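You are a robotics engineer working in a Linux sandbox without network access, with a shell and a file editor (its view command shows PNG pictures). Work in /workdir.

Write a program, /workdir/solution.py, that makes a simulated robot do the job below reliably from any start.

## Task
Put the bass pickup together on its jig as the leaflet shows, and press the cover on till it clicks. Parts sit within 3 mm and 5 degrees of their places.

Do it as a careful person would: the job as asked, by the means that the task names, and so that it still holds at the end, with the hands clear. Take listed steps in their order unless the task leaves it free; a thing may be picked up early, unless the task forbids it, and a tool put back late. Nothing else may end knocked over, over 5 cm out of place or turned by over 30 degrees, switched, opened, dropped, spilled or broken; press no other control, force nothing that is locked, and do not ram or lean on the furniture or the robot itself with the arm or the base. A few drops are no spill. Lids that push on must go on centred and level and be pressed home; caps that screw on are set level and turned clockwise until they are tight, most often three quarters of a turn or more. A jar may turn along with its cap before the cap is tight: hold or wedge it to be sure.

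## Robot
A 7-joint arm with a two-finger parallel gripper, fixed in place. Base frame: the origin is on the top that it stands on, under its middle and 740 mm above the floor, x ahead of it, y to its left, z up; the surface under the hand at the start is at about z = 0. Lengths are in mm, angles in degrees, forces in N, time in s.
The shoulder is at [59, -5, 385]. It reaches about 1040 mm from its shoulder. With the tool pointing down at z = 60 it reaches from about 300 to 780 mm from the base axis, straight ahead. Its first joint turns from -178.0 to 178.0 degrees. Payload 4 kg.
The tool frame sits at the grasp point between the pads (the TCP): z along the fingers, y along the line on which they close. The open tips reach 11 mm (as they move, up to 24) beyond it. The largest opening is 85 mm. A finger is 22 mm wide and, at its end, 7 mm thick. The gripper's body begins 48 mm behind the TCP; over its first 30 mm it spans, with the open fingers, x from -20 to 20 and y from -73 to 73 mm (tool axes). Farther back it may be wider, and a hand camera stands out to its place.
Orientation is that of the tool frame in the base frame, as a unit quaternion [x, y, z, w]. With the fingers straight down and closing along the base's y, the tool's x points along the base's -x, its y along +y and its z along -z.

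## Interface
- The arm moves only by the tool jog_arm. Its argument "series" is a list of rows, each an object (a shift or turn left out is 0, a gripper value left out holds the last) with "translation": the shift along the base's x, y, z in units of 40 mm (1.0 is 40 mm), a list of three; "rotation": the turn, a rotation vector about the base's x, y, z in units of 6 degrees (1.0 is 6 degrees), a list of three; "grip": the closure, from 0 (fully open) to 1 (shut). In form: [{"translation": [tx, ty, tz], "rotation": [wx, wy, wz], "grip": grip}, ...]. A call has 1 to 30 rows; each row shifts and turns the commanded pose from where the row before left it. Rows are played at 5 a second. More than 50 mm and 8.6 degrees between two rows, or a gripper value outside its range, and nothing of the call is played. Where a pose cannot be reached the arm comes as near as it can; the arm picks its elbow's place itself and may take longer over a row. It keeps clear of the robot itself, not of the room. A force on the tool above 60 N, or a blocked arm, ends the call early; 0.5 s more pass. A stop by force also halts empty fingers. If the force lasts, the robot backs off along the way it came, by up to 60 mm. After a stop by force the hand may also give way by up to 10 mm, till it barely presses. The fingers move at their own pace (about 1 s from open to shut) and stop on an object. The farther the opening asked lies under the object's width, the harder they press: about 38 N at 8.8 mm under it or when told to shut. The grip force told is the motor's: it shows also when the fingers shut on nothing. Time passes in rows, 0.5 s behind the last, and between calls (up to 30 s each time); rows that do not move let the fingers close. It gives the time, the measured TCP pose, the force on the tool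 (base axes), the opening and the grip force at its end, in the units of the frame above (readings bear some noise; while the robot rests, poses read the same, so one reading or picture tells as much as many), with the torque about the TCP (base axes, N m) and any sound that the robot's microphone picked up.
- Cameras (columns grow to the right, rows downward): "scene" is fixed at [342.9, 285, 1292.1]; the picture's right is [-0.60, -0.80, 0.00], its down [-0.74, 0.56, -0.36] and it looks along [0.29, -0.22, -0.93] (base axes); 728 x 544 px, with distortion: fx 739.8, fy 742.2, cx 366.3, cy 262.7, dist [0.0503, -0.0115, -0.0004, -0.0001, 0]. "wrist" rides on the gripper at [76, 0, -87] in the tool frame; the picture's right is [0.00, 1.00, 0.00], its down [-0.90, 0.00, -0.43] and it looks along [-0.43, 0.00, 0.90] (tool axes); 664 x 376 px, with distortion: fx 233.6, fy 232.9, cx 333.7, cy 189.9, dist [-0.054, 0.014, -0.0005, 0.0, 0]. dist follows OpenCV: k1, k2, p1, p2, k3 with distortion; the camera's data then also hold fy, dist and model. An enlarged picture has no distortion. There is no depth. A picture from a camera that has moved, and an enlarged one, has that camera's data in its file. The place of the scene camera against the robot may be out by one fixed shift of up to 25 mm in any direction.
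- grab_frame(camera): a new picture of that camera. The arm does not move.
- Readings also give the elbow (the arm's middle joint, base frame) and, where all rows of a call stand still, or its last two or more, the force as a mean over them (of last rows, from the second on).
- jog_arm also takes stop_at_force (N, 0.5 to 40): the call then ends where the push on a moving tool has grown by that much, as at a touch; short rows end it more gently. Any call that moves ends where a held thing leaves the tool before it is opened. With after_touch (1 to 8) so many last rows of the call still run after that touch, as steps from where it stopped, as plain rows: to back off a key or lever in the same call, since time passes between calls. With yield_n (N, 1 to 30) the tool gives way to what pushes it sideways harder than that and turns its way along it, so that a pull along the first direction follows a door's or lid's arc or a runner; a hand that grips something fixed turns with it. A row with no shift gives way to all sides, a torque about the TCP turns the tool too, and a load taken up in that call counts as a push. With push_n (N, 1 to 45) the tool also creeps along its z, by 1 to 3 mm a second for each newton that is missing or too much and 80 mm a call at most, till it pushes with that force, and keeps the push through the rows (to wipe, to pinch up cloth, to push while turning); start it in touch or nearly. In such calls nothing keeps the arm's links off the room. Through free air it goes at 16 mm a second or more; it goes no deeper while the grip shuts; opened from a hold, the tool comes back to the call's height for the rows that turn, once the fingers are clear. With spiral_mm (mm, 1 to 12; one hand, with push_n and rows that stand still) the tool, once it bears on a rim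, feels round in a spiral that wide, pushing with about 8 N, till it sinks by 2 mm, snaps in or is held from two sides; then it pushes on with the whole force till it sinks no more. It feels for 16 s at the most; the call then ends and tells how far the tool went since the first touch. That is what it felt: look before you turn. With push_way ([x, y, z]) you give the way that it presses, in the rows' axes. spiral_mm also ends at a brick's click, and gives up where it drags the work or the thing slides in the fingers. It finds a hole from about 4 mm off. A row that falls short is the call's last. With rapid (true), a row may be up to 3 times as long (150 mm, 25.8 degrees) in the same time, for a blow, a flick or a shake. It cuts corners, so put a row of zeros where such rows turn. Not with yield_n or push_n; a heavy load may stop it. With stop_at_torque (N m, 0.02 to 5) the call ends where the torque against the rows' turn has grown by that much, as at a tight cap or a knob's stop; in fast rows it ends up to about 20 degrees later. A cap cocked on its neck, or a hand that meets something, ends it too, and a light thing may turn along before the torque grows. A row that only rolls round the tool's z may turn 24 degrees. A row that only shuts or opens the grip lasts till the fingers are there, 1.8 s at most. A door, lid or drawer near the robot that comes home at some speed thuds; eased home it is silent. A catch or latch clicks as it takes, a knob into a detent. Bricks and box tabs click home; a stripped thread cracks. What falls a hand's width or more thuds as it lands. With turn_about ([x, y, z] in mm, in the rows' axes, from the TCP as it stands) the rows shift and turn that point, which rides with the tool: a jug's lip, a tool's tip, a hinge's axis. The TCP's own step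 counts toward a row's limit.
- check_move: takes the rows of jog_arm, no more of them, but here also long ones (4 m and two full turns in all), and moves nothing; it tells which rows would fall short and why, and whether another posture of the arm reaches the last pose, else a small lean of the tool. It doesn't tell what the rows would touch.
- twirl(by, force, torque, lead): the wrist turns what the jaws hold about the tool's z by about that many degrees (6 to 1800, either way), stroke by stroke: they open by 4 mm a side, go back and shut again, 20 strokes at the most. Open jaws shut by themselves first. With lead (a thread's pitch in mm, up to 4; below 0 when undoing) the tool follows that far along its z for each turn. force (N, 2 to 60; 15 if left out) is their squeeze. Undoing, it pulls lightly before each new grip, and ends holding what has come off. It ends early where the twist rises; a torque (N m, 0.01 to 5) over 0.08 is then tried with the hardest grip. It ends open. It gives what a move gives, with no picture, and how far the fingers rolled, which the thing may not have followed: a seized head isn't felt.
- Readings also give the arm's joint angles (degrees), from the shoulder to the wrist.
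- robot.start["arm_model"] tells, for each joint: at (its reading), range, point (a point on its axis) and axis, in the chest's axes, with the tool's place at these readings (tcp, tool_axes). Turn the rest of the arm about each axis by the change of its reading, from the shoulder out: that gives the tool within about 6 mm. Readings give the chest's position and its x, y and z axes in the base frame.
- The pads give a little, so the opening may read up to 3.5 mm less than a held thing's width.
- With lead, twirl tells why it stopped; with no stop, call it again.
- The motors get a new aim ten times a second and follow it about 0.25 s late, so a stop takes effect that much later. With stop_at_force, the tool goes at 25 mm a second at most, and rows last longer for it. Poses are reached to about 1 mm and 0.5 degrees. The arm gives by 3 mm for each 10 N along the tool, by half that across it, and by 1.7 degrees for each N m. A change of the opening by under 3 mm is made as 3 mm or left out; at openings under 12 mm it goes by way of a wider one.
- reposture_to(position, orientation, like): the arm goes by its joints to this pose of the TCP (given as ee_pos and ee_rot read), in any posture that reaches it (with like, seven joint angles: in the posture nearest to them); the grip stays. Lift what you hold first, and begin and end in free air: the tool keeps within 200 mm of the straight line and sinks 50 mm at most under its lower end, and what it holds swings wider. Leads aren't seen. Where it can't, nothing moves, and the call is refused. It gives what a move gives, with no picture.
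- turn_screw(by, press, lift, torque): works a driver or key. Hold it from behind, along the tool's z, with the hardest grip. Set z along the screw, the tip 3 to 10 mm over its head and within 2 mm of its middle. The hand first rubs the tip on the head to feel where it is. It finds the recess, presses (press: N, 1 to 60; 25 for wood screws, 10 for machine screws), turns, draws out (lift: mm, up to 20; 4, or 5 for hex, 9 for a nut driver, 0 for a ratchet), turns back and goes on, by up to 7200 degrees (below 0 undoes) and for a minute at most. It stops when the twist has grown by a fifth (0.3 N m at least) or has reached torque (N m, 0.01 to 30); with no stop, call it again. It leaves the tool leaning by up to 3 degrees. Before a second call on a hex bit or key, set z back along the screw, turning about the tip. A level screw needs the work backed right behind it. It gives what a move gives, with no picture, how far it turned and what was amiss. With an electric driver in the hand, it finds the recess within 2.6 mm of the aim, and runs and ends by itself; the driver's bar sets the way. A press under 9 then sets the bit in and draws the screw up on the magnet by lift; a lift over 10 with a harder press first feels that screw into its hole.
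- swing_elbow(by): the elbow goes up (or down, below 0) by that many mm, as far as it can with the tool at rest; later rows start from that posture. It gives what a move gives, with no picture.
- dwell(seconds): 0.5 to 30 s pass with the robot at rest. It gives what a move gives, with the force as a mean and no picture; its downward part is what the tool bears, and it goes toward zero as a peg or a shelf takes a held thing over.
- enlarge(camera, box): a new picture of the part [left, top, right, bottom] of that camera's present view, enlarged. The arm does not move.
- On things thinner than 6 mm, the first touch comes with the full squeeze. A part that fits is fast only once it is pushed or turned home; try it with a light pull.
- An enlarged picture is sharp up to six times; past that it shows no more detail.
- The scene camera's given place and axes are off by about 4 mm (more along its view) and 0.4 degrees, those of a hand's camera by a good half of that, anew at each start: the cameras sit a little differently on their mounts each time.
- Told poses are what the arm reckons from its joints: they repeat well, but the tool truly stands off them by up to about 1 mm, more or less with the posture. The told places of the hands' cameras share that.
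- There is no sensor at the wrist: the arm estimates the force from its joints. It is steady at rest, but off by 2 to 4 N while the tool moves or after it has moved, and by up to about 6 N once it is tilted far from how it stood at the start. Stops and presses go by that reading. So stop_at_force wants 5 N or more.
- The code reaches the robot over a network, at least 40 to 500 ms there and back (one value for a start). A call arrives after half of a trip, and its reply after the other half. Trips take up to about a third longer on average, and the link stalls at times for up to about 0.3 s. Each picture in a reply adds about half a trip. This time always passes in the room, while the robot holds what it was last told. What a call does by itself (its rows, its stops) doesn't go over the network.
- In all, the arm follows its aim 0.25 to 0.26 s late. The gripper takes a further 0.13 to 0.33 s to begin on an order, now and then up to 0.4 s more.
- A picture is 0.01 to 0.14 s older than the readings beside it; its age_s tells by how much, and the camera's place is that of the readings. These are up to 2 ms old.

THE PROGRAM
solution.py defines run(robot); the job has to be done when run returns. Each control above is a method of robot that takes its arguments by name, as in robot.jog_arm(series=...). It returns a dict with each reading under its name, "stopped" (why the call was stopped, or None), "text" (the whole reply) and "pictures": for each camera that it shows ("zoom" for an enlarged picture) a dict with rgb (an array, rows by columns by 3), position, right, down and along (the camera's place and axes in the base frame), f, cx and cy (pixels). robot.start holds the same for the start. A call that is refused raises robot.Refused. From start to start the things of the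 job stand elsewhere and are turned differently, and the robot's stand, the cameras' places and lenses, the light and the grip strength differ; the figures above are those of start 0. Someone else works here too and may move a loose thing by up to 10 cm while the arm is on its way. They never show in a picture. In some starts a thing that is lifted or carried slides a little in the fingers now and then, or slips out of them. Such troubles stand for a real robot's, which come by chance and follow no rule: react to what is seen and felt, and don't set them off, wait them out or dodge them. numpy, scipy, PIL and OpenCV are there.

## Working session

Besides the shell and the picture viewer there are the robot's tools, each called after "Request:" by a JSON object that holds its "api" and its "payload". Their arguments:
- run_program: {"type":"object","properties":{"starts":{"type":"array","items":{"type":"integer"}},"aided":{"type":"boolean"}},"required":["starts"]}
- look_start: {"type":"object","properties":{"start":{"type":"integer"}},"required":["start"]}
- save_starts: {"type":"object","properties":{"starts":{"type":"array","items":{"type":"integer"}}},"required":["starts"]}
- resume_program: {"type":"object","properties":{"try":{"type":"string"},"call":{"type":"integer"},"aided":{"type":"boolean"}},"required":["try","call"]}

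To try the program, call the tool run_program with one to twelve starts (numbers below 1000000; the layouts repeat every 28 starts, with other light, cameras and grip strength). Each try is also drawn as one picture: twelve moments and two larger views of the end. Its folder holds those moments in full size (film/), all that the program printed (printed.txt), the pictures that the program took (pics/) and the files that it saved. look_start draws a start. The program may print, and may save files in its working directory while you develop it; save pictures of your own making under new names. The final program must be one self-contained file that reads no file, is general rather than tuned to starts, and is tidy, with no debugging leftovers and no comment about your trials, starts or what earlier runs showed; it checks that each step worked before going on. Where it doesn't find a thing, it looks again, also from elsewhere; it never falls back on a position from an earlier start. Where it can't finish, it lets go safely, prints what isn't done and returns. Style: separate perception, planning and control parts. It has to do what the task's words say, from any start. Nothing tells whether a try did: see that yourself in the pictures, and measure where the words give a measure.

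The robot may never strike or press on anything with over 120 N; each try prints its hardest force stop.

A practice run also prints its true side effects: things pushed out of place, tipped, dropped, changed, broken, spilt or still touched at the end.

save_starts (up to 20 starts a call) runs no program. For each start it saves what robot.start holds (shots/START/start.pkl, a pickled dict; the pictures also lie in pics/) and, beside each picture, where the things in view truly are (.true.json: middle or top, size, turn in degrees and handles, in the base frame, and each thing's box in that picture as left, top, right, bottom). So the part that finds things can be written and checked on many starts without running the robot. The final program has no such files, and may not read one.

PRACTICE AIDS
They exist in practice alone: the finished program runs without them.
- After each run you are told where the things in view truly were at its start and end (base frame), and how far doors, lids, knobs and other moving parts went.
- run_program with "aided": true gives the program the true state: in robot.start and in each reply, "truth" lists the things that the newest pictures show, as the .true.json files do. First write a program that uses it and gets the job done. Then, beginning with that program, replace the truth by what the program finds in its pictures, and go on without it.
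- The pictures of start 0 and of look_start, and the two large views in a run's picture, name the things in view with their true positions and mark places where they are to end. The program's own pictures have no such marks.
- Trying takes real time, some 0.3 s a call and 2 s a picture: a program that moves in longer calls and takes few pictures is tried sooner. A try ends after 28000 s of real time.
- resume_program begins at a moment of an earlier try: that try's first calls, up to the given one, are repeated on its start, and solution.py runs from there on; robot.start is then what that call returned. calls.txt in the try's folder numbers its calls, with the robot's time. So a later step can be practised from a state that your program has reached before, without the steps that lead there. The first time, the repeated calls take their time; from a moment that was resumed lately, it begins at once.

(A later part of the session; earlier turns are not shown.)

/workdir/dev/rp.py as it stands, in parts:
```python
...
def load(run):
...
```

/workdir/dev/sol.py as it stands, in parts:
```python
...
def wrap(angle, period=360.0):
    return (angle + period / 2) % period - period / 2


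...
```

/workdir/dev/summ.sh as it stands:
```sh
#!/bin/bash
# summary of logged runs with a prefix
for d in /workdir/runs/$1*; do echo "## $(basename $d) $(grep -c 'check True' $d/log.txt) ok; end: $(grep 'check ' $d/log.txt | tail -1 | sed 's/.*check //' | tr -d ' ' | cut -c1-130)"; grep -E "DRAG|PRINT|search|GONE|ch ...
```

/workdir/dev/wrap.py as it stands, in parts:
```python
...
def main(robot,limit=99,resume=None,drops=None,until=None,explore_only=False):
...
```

Request:
{"api": "run_program", "payload": {"starts": [62,63,84,88,89,90,91,92,93,94,95,96], "aided": true}}

```text
start 62: the program ran to its end; ended at 633 s after 398 calls; force stops 0; side effects: none; picture: runs/045_start62/film.png
truly, at the start (base frame, mm): pickup base plate middle [727.0, 35.0, 13.0], turned -27.0 degrees; ferrite bar middle [840.0, 31.0, 18.0], turned 179.0 degrees; ferrite bar middle [840.0, 71.0, 18.0], turned 179.0 degrees; pole piece middle [440.0, 133.0, 13.0], turned 135.0 degrees; pole piece middle [328.0, -73.0, 13.0], turned 177.0 degrees; pole piece middle [516.0, -10.0, 13.0], turned -22.0 degrees; pole piece middle [608.0, 132.0, 13.0], turned 100.0 degrees; wound coil middle [635.0, 27.0, 7.0], turned -110.0 degrees; pickup cover middle [425.0, -66.0, 12.0], turned -63.0 degrees; drilled block middle [465.0, 75.0, 7.0], turned 180.0 degrees
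truly, at the end (base frame, mm): pickup base plate middle [645.0, -90.0, 29.0], turned 0.0 degrees; pole piece middle [674.0, -90.0, 35.0], turned 126.0 degrees; pole piece middle [617.0, -90.0, 35.0], turned -169.0 degrees; pole piece middle [636.0, -90.0, 35.0], turned -17.0 degrees; pole piece middle [655.0, -90.0, 35.0], turned 78.0 degrees; wound coil middle [645.0, -91.0, 37.0], turned 180.0 degrees; pickup cover middle [645.0, -90.0, 34.0], turned -1.0 degrees; leaflet middle [699.0, -302.0, 133.0], turned -170.0 degrees; parts rest middle [839.0, 16.0, 8.0], turned 179.0 degrees; drilled block middle [465.0, 75.0, 7.0], turned 180.0 degrees

start 63: the program ran to its end; ended at 630 s after 372 calls; force stops 0; side effects: none; picture: runs/045_start63/film.png
truly, at the start (base frame, mm): pickup base plate middle [490.0, -440.0, 9.0], turned 63.0 degrees; ferrite bar middle [556.0, -567.0, 18.0], turned 139.0 degrees; ferrite bar middle [582.0, -536.0, 18.0], turned 139.0 degrees; pole piece middle [411.0, -545.0, 13.0], turned -130.0 degrees; pole piece middle [251.0, -176.0, 13.0], turned -57.0 degrees; pole piece middle [135.0, -394.0, 13.0], turned -175.0 degrees; pole piece middle [166.0, -452.0, 13.0], turned -29.0 degrees; wound coil middle [393.0, -386.0, 7.0], turned -161.0 degrees; pickup cover middle [96.0, -229.0, 12.0], turned 159.0 degrees; drilled block middle [311.0, -276.0, 7.0], turned 135.0 degrees; parts rest middle [546.0, -578.0, 8.0], turned 139.0 degrees
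truly, at the end (base frame, mm): pickup base plate middle [322.0, -520.0, 29.0], turned 135.0 degrees; pole piece middle [302.0, -500.0, 35.0], turned -33.0 degrees; pole piece middle [342.0, -540.0, 35.0], turned -56.0 degrees; pole piece middle [329.0, -527.0, 35.0], turned -146.0 degrees; pole piece middle [315.0, -513.0, 35.0], turned -56.0 degrees; wound coil middle [322.0, -520.0, 37.0], turned 135.0 degrees; pickup cover middle [322.0, -520.0, 34.0], turned 135.0 degrees; leaflet middle [128.0, -615.0, 133.0], turned 132.0 degrees; parts rest middle [546.0, -578.0, 8.0], turned 139.0 degrees; drilled block middle [311.0, -276.0, 7.0], turned 135.0 degrees

start 84: the program ran to its end; ended at 594 s after 380 calls; force stops 0; side effects: none; picture: runs/045_start84/film.png
truly, at the start (base frame, mm): pickup base plate middle [704.0, 116.0, 12.0], turned 52.0 degrees; ferrite bar middle [808.0, 67.0, 18.0], turned 179.0 degrees; ferrite bar middle [808.0, 107.0, 18.0], turned 179.0 degrees; pole piece middle [439.0, -30.0, 13.0], turned 9.0 degrees; pole piece middle [615.0, 53.0, 13.0], turned -152.0 degrees; pole piece middle [541.0, -165.0, 13.0], turned 51.0 degrees; pole piece middle [680.0, -141.0, 13.0], turned 152.0 degrees; wound coil middle [569.0, 40.0, 7.0], turned 77.0 degrees; pickup cover middle [385.0, -136.0, 12.0], turned 32.0 degrees; drilled block middle [465.0, 75.0, 7.0], turned 180.0 degrees
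truly, at the end (base frame, mm): pickup base plate middle [645.0, -90.0, 29.0], turned 0.0 degrees; pole piece middle [636.0, -90.0, 35.0], turned 16.0 degrees; pole piece middle [655.0, -90.0, 35.0], turned -146.0 degrees; pole piece middle [617.0, -90.0, 35.0], turned 60.0 degrees; pole piece middle [674.0, -91.0, 35.0], turned -125.0 degrees; wound coil middle [645.0, -91.0, 37.0], turned 0.0 degrees; pickup cover middle [645.0, -90.0, 34.0], turned 0.0 degrees; leaflet middle [670.0, -332.0, 133.0], turned -174.0 degrees; parts rest middle [808.0, 52.0, 8.0], turned 179.0 degrees; drilled block middle [465.0, 75.0, 7.0], turned 180.0 degrees

start 88: the program ran to its end; ended at 731 s after 394 calls; force stops 0; side effects: none; picture: runs/045_start88/film.png
truly, at the start (base frame, mm): pickup base plate middle [411.0, 466.0, 9.0], turned -49.0 degrees; ferrite bar middle [584.0, 615.0, 18.0], turned -134.0 degrees; ferrite bar middle [555.0, 643.0, 18.0], turned -134.0 degrees; pole piece middle [505.0, 531.0, 13.0], turned -147.0 degrees; pole piece middle [323.0, 118.0, 13.0], turned 125.0 degrees; pole piece middle [227.0, 290.0, 13.0], turned -138.0 degrees; pole piece middle [319.0, 179.0, 13.0], turned 142.0 degrees; wound coil middle [354.0, 255.0, 7.0], turned 10.0 degrees; pickup cover middle [460.0, 197.0, 12.0], turned 9.0 degrees; drilled block middle [311.0, 346.0, 7.0], turned -135.0 degrees; parts rest middle [594.0, 605.0, 8.0], turned -134.0 degrees; leaflet middle [668.0, 135.0, 133.0], turned -140.0 degrees
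truly, at the end (base frame, mm): pickup base plate middle [556.0, 357.0, 29.0], turned -135.0 degrees; pole piece middle [562.0, 363.0, 35.0], turned -147.0 degrees; pole piece middle [576.0, 377.0, 35.0], turned 149.0 degrees; pole piece middle [535.0, 337.0, 35.0], turned -146.0 degrees; pole piece middle [549.0, 350.0, 35.0], turned 152.0 degrees; wound coil middle [555.0, 357.0, 37.0], turned 45.0 degrees; pickup cover middle [556.0, 357.0, 34.0], turned 45.0 degrees; leaflet middle [668.0, 135.0, 133.0], turned -140.0 degrees; drilled block middle [311.0, 346.0, 7.0], turned -135.0 degrees; parts rest middle [594.0, 605.0, 8.0], turned -134.0 degrees

start 89: the program ran to its end; ended at 663 s after 417 calls; force stops 0; side effects: none; picture: runs/045_start89/film.png
truly, at the start (base frame, mm): pickup base plate middle [400.0, -419.0, 9.0], turned 54.0 degrees; ferrite bar middle [491.0, -486.0, 18.0], turned 136.0 degrees; ferrite bar middle [519.0, -457.0, 18.0], turned 136.0 degrees; pole piece middle [295.0, -399.0, 13.0], turned 143.0 degrees; pole piece middle [168.0, -214.0, 13.0], turned -28.0 degrees; pole piece middle [461.0, -347.0, 13.0], turned 126.0 degrees; pole piece middle [124.0, -239.0, 13.0], turned 160.0 degrees; wound coil middle [326.0, -330.0, 7.0], turned -43.0 degrees; pickup cover middle [25.0, -280.0, 12.0], turned -46.0 degrees; drilled block middle [240.0, -205.0, 7.0], turned 135.0 degrees
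truly, at the end (base frame, mm): pickup base plate middle [251.0, -449.0, 29.0], turned 135.0 degrees; pole piece middle [258.0, -456.0, 35.0], turned -157.0 degrees; pole piece middle [231.0, -429.0, 35.0], turned -10.0 degrees; pole piece middle [271.0, -470.0, 35.0], turned 123.0 degrees; pole piece middle [245.0, -443.0, 35.0], turned -167.0 degrees; wound coil middle [251.0, -449.0, 37.0], turned -45.0 degrees; pickup cover middle [251.0, -449.0, 34.0], turned -45.0 degrees; leaflet middle [163.0, -607.0, 133.0], turned 144.0 degrees; parts rest middle [480.0, -496.0, 8.0], turned 136.0 degrees; drilled block middle [240.0, -205.0, 7.0], turned 135.0 degrees
base plate on the jig: the part slipped out of the fingers

start 90: the program ran to its end; ended at 705 s after 421 calls; force stops 0; side effects: none; picture: runs/045_start90/film.png
truly, at the start (base frame, mm): pickup base plate middle [727.0, 35.0, 13.0], turned -27.0 degrees; ferrite bar middle [840.0, 31.0, 18.0], turned 179.0 degrees; ferrite bar middle [840.0, 71.0, 18.0], turned 179.0 degrees; pole piece middle [440.0, 133.0, 13.0], turned 135.0 degrees; pole piece middle [328.0, -73.0, 13.0], turned 177.0 degrees; pole piece middle [516.0, -10.0, 13.0], turned -22.0 degrees; pole piece middle [608.0, 132.0, 13.0], turned 100.0 degrees; wound coil middle [635.0, 27.0, 7.0], turned -110.0 degrees; pickup cover middle [425.0, -66.0, 12.0], turned -63.0 degrees; drilled block middle [465.0, 75.0, 7.0], turned 180.0 degrees
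truly, at the end (base frame, mm): pickup base plate middle [645.0, -90.0, 29.0], turned 0.0 degrees; pole piece middle [674.0, -90.0, 35.0], turned 125.0 degrees; pole piece middle [617.0, -90.0, 35.0], turned -170.0 degrees; pole piece middle [636.0, -90.0, 35.0], turned -19.0 degrees; pole piece middle [655.0, -90.0, 35.0], turned 82.0 degrees; wound coil middle [645.0, -90.0, 37.0], turned -180.0 degrees; pickup cover middle [645.0, -90.0, 34.0], turned 0.0 degrees; leaflet middle [699.0, -302.0, 133.0], turned -170.0 degrees; parts rest middle [839.0, 16.0, 8.0], turned 179.0 degrees; drilled block middle [465.0, 75.0, 7.0], turned 180.0 degrees
pole piece 3: the part slipped out of the fingers

start 91: the program ran to its end; ended at 588 s after 364 calls; force stops 0; side effects: none; picture: runs/045_start91/film.png
truly, at the start (base frame, mm): pickup base plate middle [490.0, -440.0, 9.0], turned 63.0 degrees; ferrite bar middle [556.0, -567.0, 18.0], turned 139.0 degrees; ferrite bar middle [582.0, -536.0, 18.0], turned 139.0 degrees; pole piece middle [411.0, -545.0, 13.0], turned -130.0 degrees; pole piece middle [251.0, -176.0, 13.0], turned -57.0 degrees; pole piece middle [135.0, -394.0, 13.0], turned -175.0 degrees; pole piece middle [166.0, -452.0, 13.0], turned -29.0 degrees; wound coil middle [393.0, -386.0, 7.0], turned -161.0 degrees; pickup cover middle [96.0, -229.0, 12.0], turned 159.0 degrees; drilled block middle [311.0, -276.0, 7.0], turned 135.0 degrees
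truly, at the end (base frame, mm): pickup base plate middle [322.0, -520.0, 29.0], turned 135.0 degrees; pole piece middle [302.0, -500.0, 35.0], turned -36.0 degrees; pole piece middle [342.0, -540.0, 35.0], turned -56.0 degrees; pole piece middle [329.0, -527.0, 35.0], turned -146.0 degrees; pole piece middle [315.0, -513.0, 35.0], turned 4.0 degrees; wound coil middle [322.0, -520.0, 37.0], turned 135.0 degrees; pickup cover middle [322.0, -520.0, 34.0], turned 135.0 degrees; leaflet middle [128.0, -615.0, 133.0], turned 132.0 degrees; parts rest middle [546.0, -578.0, 8.0], turned 139.0 degrees; drilled block middle [311.0, -276.0, 7.0], turned 135.0 degrees

start 92: the simulator could not run this start; take another

start 93: the program ran to its end; ended at 653 s after 378 calls; force stops 0; side effects: none; picture: runs/045_start93/film.png
truly, at the start (base frame, mm): pickup base plate middle [692.0, -46.0, 9.0], turned 161.0 degrees; ferrite bar middle [848.0, -27.0, 18.0], turned 175.0 degrees; ferrite bar middle [851.0, 13.0, 18.0], turned 175.0 degrees; pole piece middle [321.0, -23.0, 13.0], turned -169.0 degrees; pole piece middle [654.0, 41.0, 13.0], turned 33.0 degrees; pole piece middle [360.0, 64.0, 13.0], turned 97.0 degrees; pole piece middle [559.0, 18.0, 13.0], turned -138.0 degrees; wound coil middle [531.0, -45.0, 7.0], turned -159.0 degrees; pickup cover middle [287.0, -128.0, 12.0], turned -60.0 degrees; leaflet middle [683.0, -354.0, 133.0], turned -170.0 degrees; drilled block middle [465.0, 25.0, 7.0], turned 180.0 degrees
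truly, at the end (base frame, mm): pickup base plate middle [645.0, -140.0, 29.0], turned 180.0 degrees; pole piece middle [674.0, -141.0, 35.0], turned -169.0 degrees; pole piece middle [655.0, -140.0, 35.0], turned 34.0 degrees; pole piece middle [636.0, -140.0, 35.0], turned 77.0 degrees; pole piece middle [617.0, -140.0, 35.0], turned -145.0 degrees; wound coil middle [645.0, -140.0, 37.0], turned 180.0 degrees; pickup cover middle [645.0, -140.0, 34.0], turned 0.0 degrees; leaflet middle [683.0, -354.0, 133.0], turned -170.0 degrees; parts rest middle [846.0, -42.0, 8.0], turned 175.0 degrees; drilled block middle [465.0, 25.0, 7.0], turned 180.0 degrees

start 94: the program ran to its end; ended at 629 s after 393 calls; force stops 0; side effects: none; picture: runs/045_start94/film.png
truly, at the start (base frame, mm): pickup base plate middle [433.0, 513.0, 9.0], turned 70.0 degrees; ferrite bar middle [625.0, 577.0, 18.0], turned -133.0 degrees; ferrite bar middle [596.0, 604.0, 18.0], turned -133.0 degrees; pole piece middle [371.0, 418.0, 13.0], turned 17.0 degrees; pole piece middle [478.0, 214.0, 13.0], turned 139.0 degrees; pole piece middle [352.0, 253.0, 13.0], turned -153.0 degrees; pole piece middle [380.0, 321.0, 13.0], turned 116.0 degrees; wound coil middle [460.0, 394.0, 7.0], turned 7.0 degrees; pickup cover middle [380.0, 144.0, 12.0], turned 130.0 degrees; drilled block middle [311.0, 346.0, 7.0], turned -135.0 degrees
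truly, at the end (base frame, mm): pickup base plate middle [556.0, 357.0, 29.0], turned 45.0 degrees; pole piece middle [576.0, 377.0, 35.0], turned 12.0 degrees; pole piece middle [549.0, 350.0, 35.0], turned 145.0 degrees; pole piece middle [562.0, 364.0, 35.0], turned -146.0 degrees; pole piece middle [536.0, 337.0, 35.0], turned 125.0 degrees; wound coil middle [556.0, 357.0, 37.0], turned 45.0 degrees; pickup cover middle [556.0, 357.0, 34.0], turned -135.0 degrees; leaflet middle [755.0, 236.0, 133.0], turned -144.0 degrees; parts rest middle [636.0, 566.0, 8.0], turned -133.0 degrees; drilled block middle [311.0, 346.0, 7.0], turned -135.0 degrees

start 95: the program ran to its end; ended at 634 s after 402 calls; force stops 0; side effects: none; picture: runs/045_start95/film.png
truly, at the start (base frame, mm): pickup base plate middle [747.0, -8.0, 9.0], turned -126.0 degrees; ferrite bar middle [832.0, -47.0, 18.0], turned 145.0 degrees; ferrite bar middle [856.0, -14.0, 18.0], turned 145.0 degrees; pole piece middle [431.0, -246.0, 13.0], turned 84.0 degrees; pole piece middle [643.0, 23.0, 13.0], turned -142.0 degrees; pole piece middle [635.0, -38.0, 13.0], turned 95.0 degrees; pole piece middle [403.0, -63.0, 13.0], turned 177.0 degrees; wound coil middle [310.0, 2.0, 7.0], turned -49.0 degrees; pickup cover middle [436.0, -159.0, 12.0], turned -27.0 degrees; drilled block middle [465.0, 25.0, 7.0], turned 180.0 degrees
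truly, at the end (base frame, mm): pickup base plate middle [645.0, -140.0, 29.0], turned 180.0 degrees; pole piece middle [674.0, -140.0, 35.0], turned 100.0 degrees; pole piece middle [617.0, -140.0, 35.0], turned -147.0 degrees; pole piece middle [636.0, -140.0, 35.0], turned 101.0 degrees; pole piece middle [655.0, -140.0, 35.0], turned -169.0 degrees; wound coil middle [646.0, -140.0, 37.0], turned 0.0 degrees; pickup cover middle [645.0, -140.0, 34.0], turned 0.0 degrees; leaflet middle [678.0, -377.0, 133.0], turned 174.0 degrees; parts rest middle [824.0, -59.0, 8.0], turned 145.0 degrees; drilled block middle [465.0, 25.0, 7.0], turned 180.0 degrees

start 96: the program ran to its end; ended at 621 s after 394 calls; force stops 0; side effects: none; picture: runs/045_start96/film.png
truly, at the start (base frame, mm): pickup base plate middle [629.0, -27.0, 9.0], turned -123.0 degrees; ferrite bar middle [794.0, 4.0, 18.0], turned -176.0 degrees; ferrite bar middle [791.0, 44.0, 18.0], turned -176.0 degrees; pole piece middle [514.0, -83.0, 13.0], turned -130.0 degrees; pole piece middle [547.0, 50.0, 13.0], turned -106.0 degrees; pole piece middle [451.0, -103.0, 13.0], turned 62.0 degrees; pole piece middle [547.0, -19.0, 13.0], turned -152.0 degrees; wound coil middle [386.0, -122.0, 7.0], turned 125.0 degrees; pickup cover middle [468.0, -209.0, 12.0], turned 179.0 degrees; drilled block middle [415.0, 25.0, 7.0], turned 180.0 degrees
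truly, at the end (base frame, mm): pickup base plate middle [595.0, -140.0, 29.0], turned 180.0 degrees; pole piece middle [624.0, -140.0, 35.0], turned -80.0 degrees; pole piece middle [605.0, -140.0, 35.0], turned -100.0 degrees; pole piece middle [567.0, -140.0, 35.0], turned 78.0 degrees; pole piece middle [586.0, -140.0, 35.0], turned -147.0 degrees; wound coil middle [595.0, -140.0, 37.0], turned 180.0 degrees; pickup cover middle [595.0, -140.0, 34.0], turned 179.0 degrees; leaflet middle [648.0, -384.0, 133.0], turned -172.0 degrees; parts rest middle [795.0, -11.0, 8.0], turned -176.0 degrees; drilled block middle [415.0, 25.0, 7.0], turned 180.0 degrees
cover pressed on: the fingers did not close well on the cover
```

```bash
cd /workdir; dev/summ.sh 045 150 | sed 's/Truepla\[20,37\]bar\[22,30\]bar\[22,30\]pie\[22,48\]pie\[22,48\]pie\[22,48\]pie\[22,48\]coi\[30,44\]cov\[22,47\]/ALL SEATED/'
```

```text
## 045_start62 9 ok; end: ALL SEATED
164  272 look_again GONE coil [634.6  25.9  -0.9] y71 t0.0 m0.66 | e[-52.4  -6.1  -1.1] y-2 t0 [0.0, 14.0]
173  287 search [635.  26.   6.] -> coil [686.1  31.    0. ] y74 t2.9 m0.67 | e[-0.6 -1.  -0.2] y1 t0 [0.0, 14.0]
## 045_start63 9 ok; end: ALL SEATED
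## 045_start84 9 ok; end: ALL SEATED
## 045_start88 9 ok; end: ALL SEATED
## 045_start89 9 ok; end: ALL SEATED
 56  136 PRINT base plate on the jig: the part slipped out of the fingers
 67  151 check False 
 76  162 search [ 295. -446.   44.] -> base plate [ 300.5 -441.5   23.4] y108 t3.2 m0.93 | e[-0.4  0.4 -5.6] y-0 t3 [20.0, 44.0]
## 045_start90 9 ok; end: ALL SEATED
158  278 look_again GONE coil [635.2  28.9  -0.1] y71 t4.4 m0.88 | e[-82.3 -54.9  -0.3] y-1 t0 [0.0, 14.0]
167  294 search [635.  29.   7.] -> coil [716.3  85.9  -0.3] y72 t0.0 m0.77 | e[-0.7  1.9 -0.5] y0 t0 [0.0, 14.0]
292  506 PRINT pole piece 3: the part slipped out of the fingers
307  524 search [649. -18.  55.] -> pole piece [643.4  17.    0. ] y-0 t0.0 m0.88 | e[-0.6  1.   0. ] y-88 t0 [0.0, 26.0]
## 045_start91 9 ok; end: ALL SEATED
## 045_start93 9 ok; end: ALL SEATED
## 045_start94 9 ok; end: ALL SEATED
155  266 look_again GONE coil [461.  394.1  -0.7] y7 t3.1 m0.77 | e[-15.1 -50.6  -0.9] y2 t0 [0.0, 14.0]
164  280 search [461. 394.   6.] -> coil [476.3 444.2  -0.3] y5 t0.0 m0.81 | e[ 0.3 -0.8 -0.5] y0 t0 [0.0, 14.0]
## 045_start95 9 ok; end: ALL SEATED
## 045_start96 9 ok; end: ALL SEATED
341  544 PRINT cover pressed on: the fingers did not close well on the cover
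353  559 search [ 467. -210.   12.] -> cover [ 395.  -206.3   -0.2] y169 t0.0 m0.91 | e[0.  0.7 0. ] y-0 t0 [0.0, 24.0]
```

```bash
cd /workdir; cat > solution.py <<'E'
import sys; sys.path.insert(0,'/workdir/dev')
import wrap
def run(robot): wrap.main(robot, limit=5, resume=('043_start62',100), until=1)
E
python3 -c "
import pickle; print([(c,s['tag'] if s['tag']=='install' else 'f') for c,s in sorted(pickle.load(open('/workdir/runs/043_start62/states.pkl','rb')).items())][:6])"; for r in 045_start62 045_start88 045_start89 045_start95 045_start96; do echo $r $(grep ===== runs/$r/log.txt | awk '{print $1}'); done
```

```text
[(19, 'f'), (32, 'install'), (69, 'f'), (100, 'f'), (111, 'f'), (130, 'f')]
045_start62 32 72 113 157 207 247 284 321 356
045_start88 53 89 127 168 202 240 274 308 352
045_start89 37 110 148 186 226 263 297 334 374
045_start95 32 69 113 159 215 255 289 326 363
045_start96 32 69 107 145 182 219 253 287 324
```

Request:
{"api": "resume_program", "payload": {"try": "043_start62", "call": 100, "aided": true}}

```text
start 62: the program ran to its end; ended at 791 s after 310 calls; force stops 0; side effects: none; picture: runs/046_start62/film.png
truly, at the start (base frame, mm): pickup base plate middle [727.0, 35.0, 13.0], turned -27.0 degrees; ferrite bar middle [840.0, 31.0, 18.0], turned 179.0 degrees; ferrite bar middle [840.0, 71.0, 18.0], turned 179.0 degrees; pole piece middle [440.0, 133.0, 13.0], turned 135.0 degrees; pole piece middle [328.0, -73.0, 13.0], turned 177.0 degrees; pole piece middle [516.0, -10.0, 13.0], turned -22.0 degrees; pole piece middle [608.0, 132.0, 13.0], turned 100.0 degrees; wound coil middle [635.0, 27.0, 7.0], turned -110.0 degrees; pickup cover middle [425.0, -66.0, 12.0], turned -63.0 degrees; drilled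 block middle [465.0, 75.0, 7.0], turned 180.0 degrees
truly, at the end (base frame, mm): pickup base plate middle [605.0, -31.0, 9.0], turned 0.0 degrees; ferrite bar middle [840.0, 31.0, 18.0], turned 179.0 degrees; ferrite bar middle [840.0, 71.0, 18.0], turned 179.0 degrees; pole piece middle [440.0, 133.0, 13.0], turned 135.0 degrees; pole piece middle [328.0, -73.0, 13.0], turned 177.0 degrees; pole piece middle [516.0, -10.0, 13.0], turned -22.0 degrees; pole piece middle [608.0, 132.0, 13.0], turned 100.0 degrees; wound coil middle [635.0, 37.0, 7.0], turned -110.0 degrees; pickup cover middle [425.0, -66.0, 12.0], turned -63.0 degrees; drilled block middle [465.0, 75.0, 7.0], turned 180.0 degrees; parts rest middle [839.0, 16.0, 8.0], turned 179.0 degrees; leaflet middle [699.0, -302.0, 133.0], turned -170.0 degrees
base plate on the jig: there is no way to take a base plate
Stopped: base plate on the jig failed again and again. Not done: base plate on the jig.
```

```bash
cd /workdir; cut -c1-170 runs/046_start62/log.txt
```

```text
  1    0 ===== base plate on the jig
  1    0 PRINT base plate on the jig: there is no way to take a base plate
 19  245 survey mat 247 jig(644,-91,0 t0 m0.95) leaf(684,-209,1 t62 m0.95) part(839,15,0 t0 m0.64) dril(463,74,0 t0 m0.58) base(678,-31,-2 t1 m0.83) coil(634,36,-2 t3 m0.
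 20  245 choose base plate grip DRAG [-28.   0.   0.] end None cost 0.0 open 0 polar [619.  -3.  28.   3.   2.  -0.]
 27  260 look_again base plate [677.5 -31.5  -0.5] y0 t0.0 m0.89 | e[-1.5 -1.5 -6.5] y0 t0 [0.0, 17.0] mv 2.1
 29  263 shut gap 0.0 force 25.0
 33  268 feel 3.8 off [ 0.6 -0.6] F [-0.7, 0.8, 1.3]
 34  273 wipe want [-28.   0.   0.] went [-26.6   0.3   0. ] F [2.7, 0.3, 5.1]
 46  288 search [678. -32.   3.] -> base plate [664.9 -32.   -0.3] y1 t0.2 m0.89 | e[-1.1 -2.  -6.3] y1 t0 [0.0, 17.0]
 47  288 choose base plate grip DRAG [-28.   0.   0.] end None cost 0.0 open 0 polar [606.  -3.  30.   4.   0.   0.]
 53  307 look_again base plate [664.5 -31.2  -0.4] y1 t0.0 m0.86 | e[-1.5 -1.2 -6.4] y1 t0 [0.0, 17.0] mv 0.9
 55  310 shut gap 0.0 force 30.6
 59  315 feel 3.9 off [ 0.3 -0.3] F [-1.2, -0.5, 5.3]
 60  320 wipe want [-28.   0.   0.] went [-24.3   0.1   0. ] F [3.5, 0.5, 7.6]
 72  335 search [665. -31.   3.] -> base plate [650.8 -31.9  -0.7] y1 t0.0 m0.89 | e[-1.2 -1.9 -6.7] y1 t0 [0.0, 17.0]
 73  335 choose base plate grip DRAG [-28.   0.   0.] end None cost 0.0 open 0 polar [592.  -3.  30.   4.   0.   0.]
 79  357 look_again base plate [650.3 -31.3  -0.4] y1 t0.0 m0.87 | e[-1.7 -1.3 -6.4] y1 t0 [0.0, 17.0] mv 0.8
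 81  360 shut gap 0.0 force 30.8
 85  366 feel 3.8 off [ 0.8 -0.2] F [-2.7, -0.7, 7.1]
 86  370 wipe want [-28.   0.   0.] went [-23.5   0.1   0.2] F [3.4, -0.8, 10.1]
 98  385 search [650. -31.   3.] -> base plate [628.1 -31.7  -0.7] y0 t0.3 m0.90 | e[-0.9 -1.7 -6.7] y0 t0 [0.0, 17.0]
 99  385 choose base plate grip DRAG [-28.   0.   0.] end None cost 0.0 open 0 polar [569.  -3.  30.   4.   0.   0.]
105  407 look_again base plate [627.9 -30.7  -0.1] y0 t0.0 m0.72 | e[-1.1 -0.7 -6.1] y0 t0 [0.0, 17.0] mv 1.2
107  410 shut gap 0.0 force 30.8
111  415 feel 3.5 off [ 0.6 -0.6] F [-2.0, -1.7, 5.8]
112  420 wipe want [-28.   0.   0.] went [-24.2   0.3   0.3] F [3.7, -0.5, 7.0]
124  435 search [628. -31.   3.] -> base plate [613.5 -31.7  -0.4] y0 t0.0 m0.88 | e[-1.5 -1.7 -6.4] y0 t0 [0.0, 17.0]
125  435 choose base plate grip DRAG [-28.   0.   0.] end None cost 0.0 open 0 polar [554.  -3.  30.   4.   0.  -0.]
131  460 look_again base plate [613.4 -30.7  -0.4] y0 t0.0 m0.85 | e[-1.6 -0.7 -6.4] y0 t0 [0.0, 17.0] mv 1.0
133  463 shut gap 0.0 force 30.5
137  468 feel 3.8 off [-0.   0.5] F [-3.0, -1.2, 8.1]
138  473 wipe want [-28.   0.   0.] went [-22.7  -0.6   0.2] F [4.2, 0.2, 8.9]
150  488 search [613. -31.   3.] -> base plate [595.8 -32.2  -0.5] y0 t0.0 m0.85 | e[-1.2 -1.2 -6.5] y0 t0 [0.0, 17.0]
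151  488 choose base plate grip DRAG [28.  0.  0.] end None cost 0.0 open 0 polar [537.  -3.  30.   4.  -0.  -0.]
157  507 look_again base plate [595.8 -31.2   0.1] y0 t0.0 m0.89 | e[-1.2 -0.2 -5.9] y0 t0 [0.0, 17.0] mv 1.1
159  511 shut gap 0.0 force 28.5
163  516 feel 3.6 off [-0.2  0. ] F [0.5, -0.3, 0.5]
164  521 wipe want [28.  0.  0.] went [28.2 -0.3 -0.1] F [-2.1, -1.3, 5.4]
176  536 search [596. -31.   3.] -> base plate [609.6 -31.3  -0.6] y0 t0.5 m0.91 | e[-1.4 -1.4 -6.6] y0 t0 [0.0, 17.0]
177  536 choose base plate grip DRAG [28.  0.  0.] end None cost 0.0 open 0 polar [551.  -3.  30.   4.   1.  -0.]
183  554 look_again base plate [609.3 -30.8  -0.2] y0 t0.0 m0.93 | e[-1.7 -0.8 -6.2] y0 t0 [0.0, 17.0] mv 0.8
185  556 shut gap 0.0 force 30.6
189  562 feel 3.5 off [0.6 0.1] F [0.7, -0.3, 0.3]
190  567 wipe want [28.  0.  0.] went [28.3 -0.1  0.3] F [-3.3, -0.7, 6.1]
202  582 search [609. -31.   3.] -> base plate [623.7 -31.1  -0.5] y0 t0.4 m0.92 | e[-1.3 -1.1 -6.5] y0 t0 [0.0, 17.0]
203  582 choose base plate grip DRAG [28.  0.  0.] end None cost 0.0 open 0 polar [565.  -3.  30.   4.   0.  -0.]
209  600 look_again base plate [623.7 -30.6  -0.1] y0 t0.0 m0.88 | e[-1.3 -0.6 -6.1] y0 t0 [0.0, 17.0] mv 0.6
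211  603 shut gap 0.0 force 30.1
215  608 feel 3.6 off [0.5 0.4] F [-2.1, 0.9, 6.2]
216  613 wipe want [28.  0.  0.] went [28.5 -0.7 -0.1] F [-4.4, 0.2, 9.5]
228  628 search [624. -31.   3.] -> base plate [643.9 -31.4  -0.5] y0 t0.0 m0.86 | e[-1.1 -1.4 -6.5] y0 t0 [0.0, 17.0]
229  628 choose base plate grip DRAG [-28.   0.   0.] end None cost 0.0 open 0 polar [585.  -3.  30.   3.   0.   0.]
235  648 look_again base plate [643.5 -30.9  -0.4] y0 t0.0 m0.83 | e[-1.5 -0.9 -6.4] y0 t0 [0.0, 17.0] mv 0.6
237  651 shut gap 0.0 force 29.0
241  656 feel 3.9 off [ 0.3 -0.2] F [-1.8, 0.2, 1.5]
242  661 wipe want [-28.   0.   0.] went [-26.5  -0.3   0.2] F [1.9, -0.3, 5.9]
254  676 search [644. -31.   3.] -> base plate [629.5 -31.7  -0.6] y0 t0.6 m0.83 | e[-1.5 -1.8 -6.6] y0 t0 [0.0, 17.0]
255  676 choose base plate grip DRAG [-28.   0.   0.] end None cost 0.0 open 0 polar [570.  -3.  30.   3.   1.   0.]
261  696 look_again base plate [629.5 -31.   -0.3] y0 t0.0 m0.88 | e[-1.5 -1.  -6.3] y0 t0 [0.0, 17.0] mv 0.8
263  699 shut gap 0.0 force 31.1
267  704 feel 3.8 off [ 1.  -0.6] F [-1.6, -0.1, 0.7]
268  709 wipe want [-28.   0.   0.] went [-27.3   0.2   0.2] F [1.5, -0.4, 6.5]
280  724 search [629. -31.   3.] -> base plate [615.6 -31.8  -0.6] y0 t0.4 m0.81 | e[-1.4 -1.8 -6.6] y0 t0 [0.0, 17.0]
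281  724 choose base plate grip DRAG [-28.   0.   0.] end None cost 0.0 open 0 polar [557.  -3.  30.   4.   0.   0.]
287  749 look_again base plate [615.5 -30.9  -0.3] y0 t0.0 m0.88 | e[-1.5 -0.9 -6.3] y0 t0 [0.0, 17.0] mv 1.0
289  752 shut gap 0.0 force 28.1
293  757 feel 3.6 off [0.4 0.1] F [-0.6, -0.2, 0.2]
294  762 wipe want [-28.   0.   0.] went [-25.8  -0.1   0.4] F [2.0, 0.0, 4.8]
306  777 search [616. -31.   3.] -> base plate [604.1 -31.8  -0.4] y0 t0.0 m0.88 | e[-0.9 -0.8 -6.4] y0 t0 [0.0, 17.0]
306  777 PRINT Stopped: base plate on the jig failed again and again. Not done: base plate on the jig.
```

```bash
cd /workdir; ls dev dev/src; wc -l dev/src/*.py; grep -n "def dragging_grasps" -A70 dev/src/*.py | head -150
```

```text
dev:
__pycache__
barstat.py
build.py
calls.py
col.py
ed.py
exp_bar.py
exp_drop.py
exp_grip.py
fing.py
geo.pkl
geo.py
jigcal.py
lib0.py
mont.py
padfit.py
rect.py
rp.py
rpics.py
show.py
sol.py
sol_wrap.py
src
src_v1
src_v2
src_v3
src_v4
src_v5
summ.sh
t1.py
t10.py
t11.py
t12.py
t13.py
t14.py
t15.py
t16.py
t17.py
t2.py
t3.py
t4.py
t5.py
t6.py
t7.py
t8.py
t9.py
t_det.py
wrap.py

dev/src:
00_head.py
10_geometry.py
20_models.py
30_vision.py
35_detect.py
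40_eyes.py
50_planning.py
60_control.py
70_bench.py
80_job.py
   13 dev/src/00_head.py
   95 dev/src/10_geometry.py
  297 dev/src/20_models.py
  219 dev/src/30_vision.py
  424 dev/src/35_detect.py
   61 dev/src/40_eyes.py
  305 dev/src/50_planning.py
  141 dev/src/60_control.py
  248 dev/src/70_bench.py
  330 dev/src/80_job.py
 2133 total
dev/src/50_planning.py:291:def dragging_grasps(part, solids, allowed):
dev/src/50_planning.py-292-    """The ways to drag a part out of a tight place with the shut fingertips on its top."""
dev/src/50_planning.py-293-    def room(pull):
dev/src/50_planning.py-294-        return clearance([(shifted(frame, pull), block) for frame, block in part.solids], off_table(solids))
dev/src/50_planning.py-295-
dev/src/50_planning.py-296-    def usable(grasp):
dev/src/50_planning.py-297-        ends = [shifted(grasp.tool(), share * grasp.pull) for share in (0.3, 0.6, 1.0)]
dev/src/50_planning.py-298-        return with_room(grasp, solids) and clearance(swept(hand_load(0), ends), solids, 2.0) > 0.8
dev/src/50_planning.py-299-
dev/src/50_planning.py-300-    least = min(room(0 * EX), 0.0) - 0.5
dev/src/50_planning.py-301-    pulls = [pull for pull in circle(0, DRAG, 24)[0] if allowed(part.middle + 2 * pull)
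dev/src/50_planning.py-302-             and all(room(share * pull) > least for share in (0.1, 0.3, 0.6, 1.0))]
dev/src/50_planning.py-303-    touch = Grip(0.0, (0.0,), (part.shape.size[2],), (0, -4, 4, -8, 8), ALL_ROUND[::2], (0, 12, -12, 24, -24))
dev/src/50_planning.py-304-    for pull in sorted(pulls, key=room, reverse=True)[:4]:
dev/src/50_planning.py-305-        yield from best_grasps((replace(grasp, pull=pull) for grasp in holds(part, touch)), usable, 1)
```

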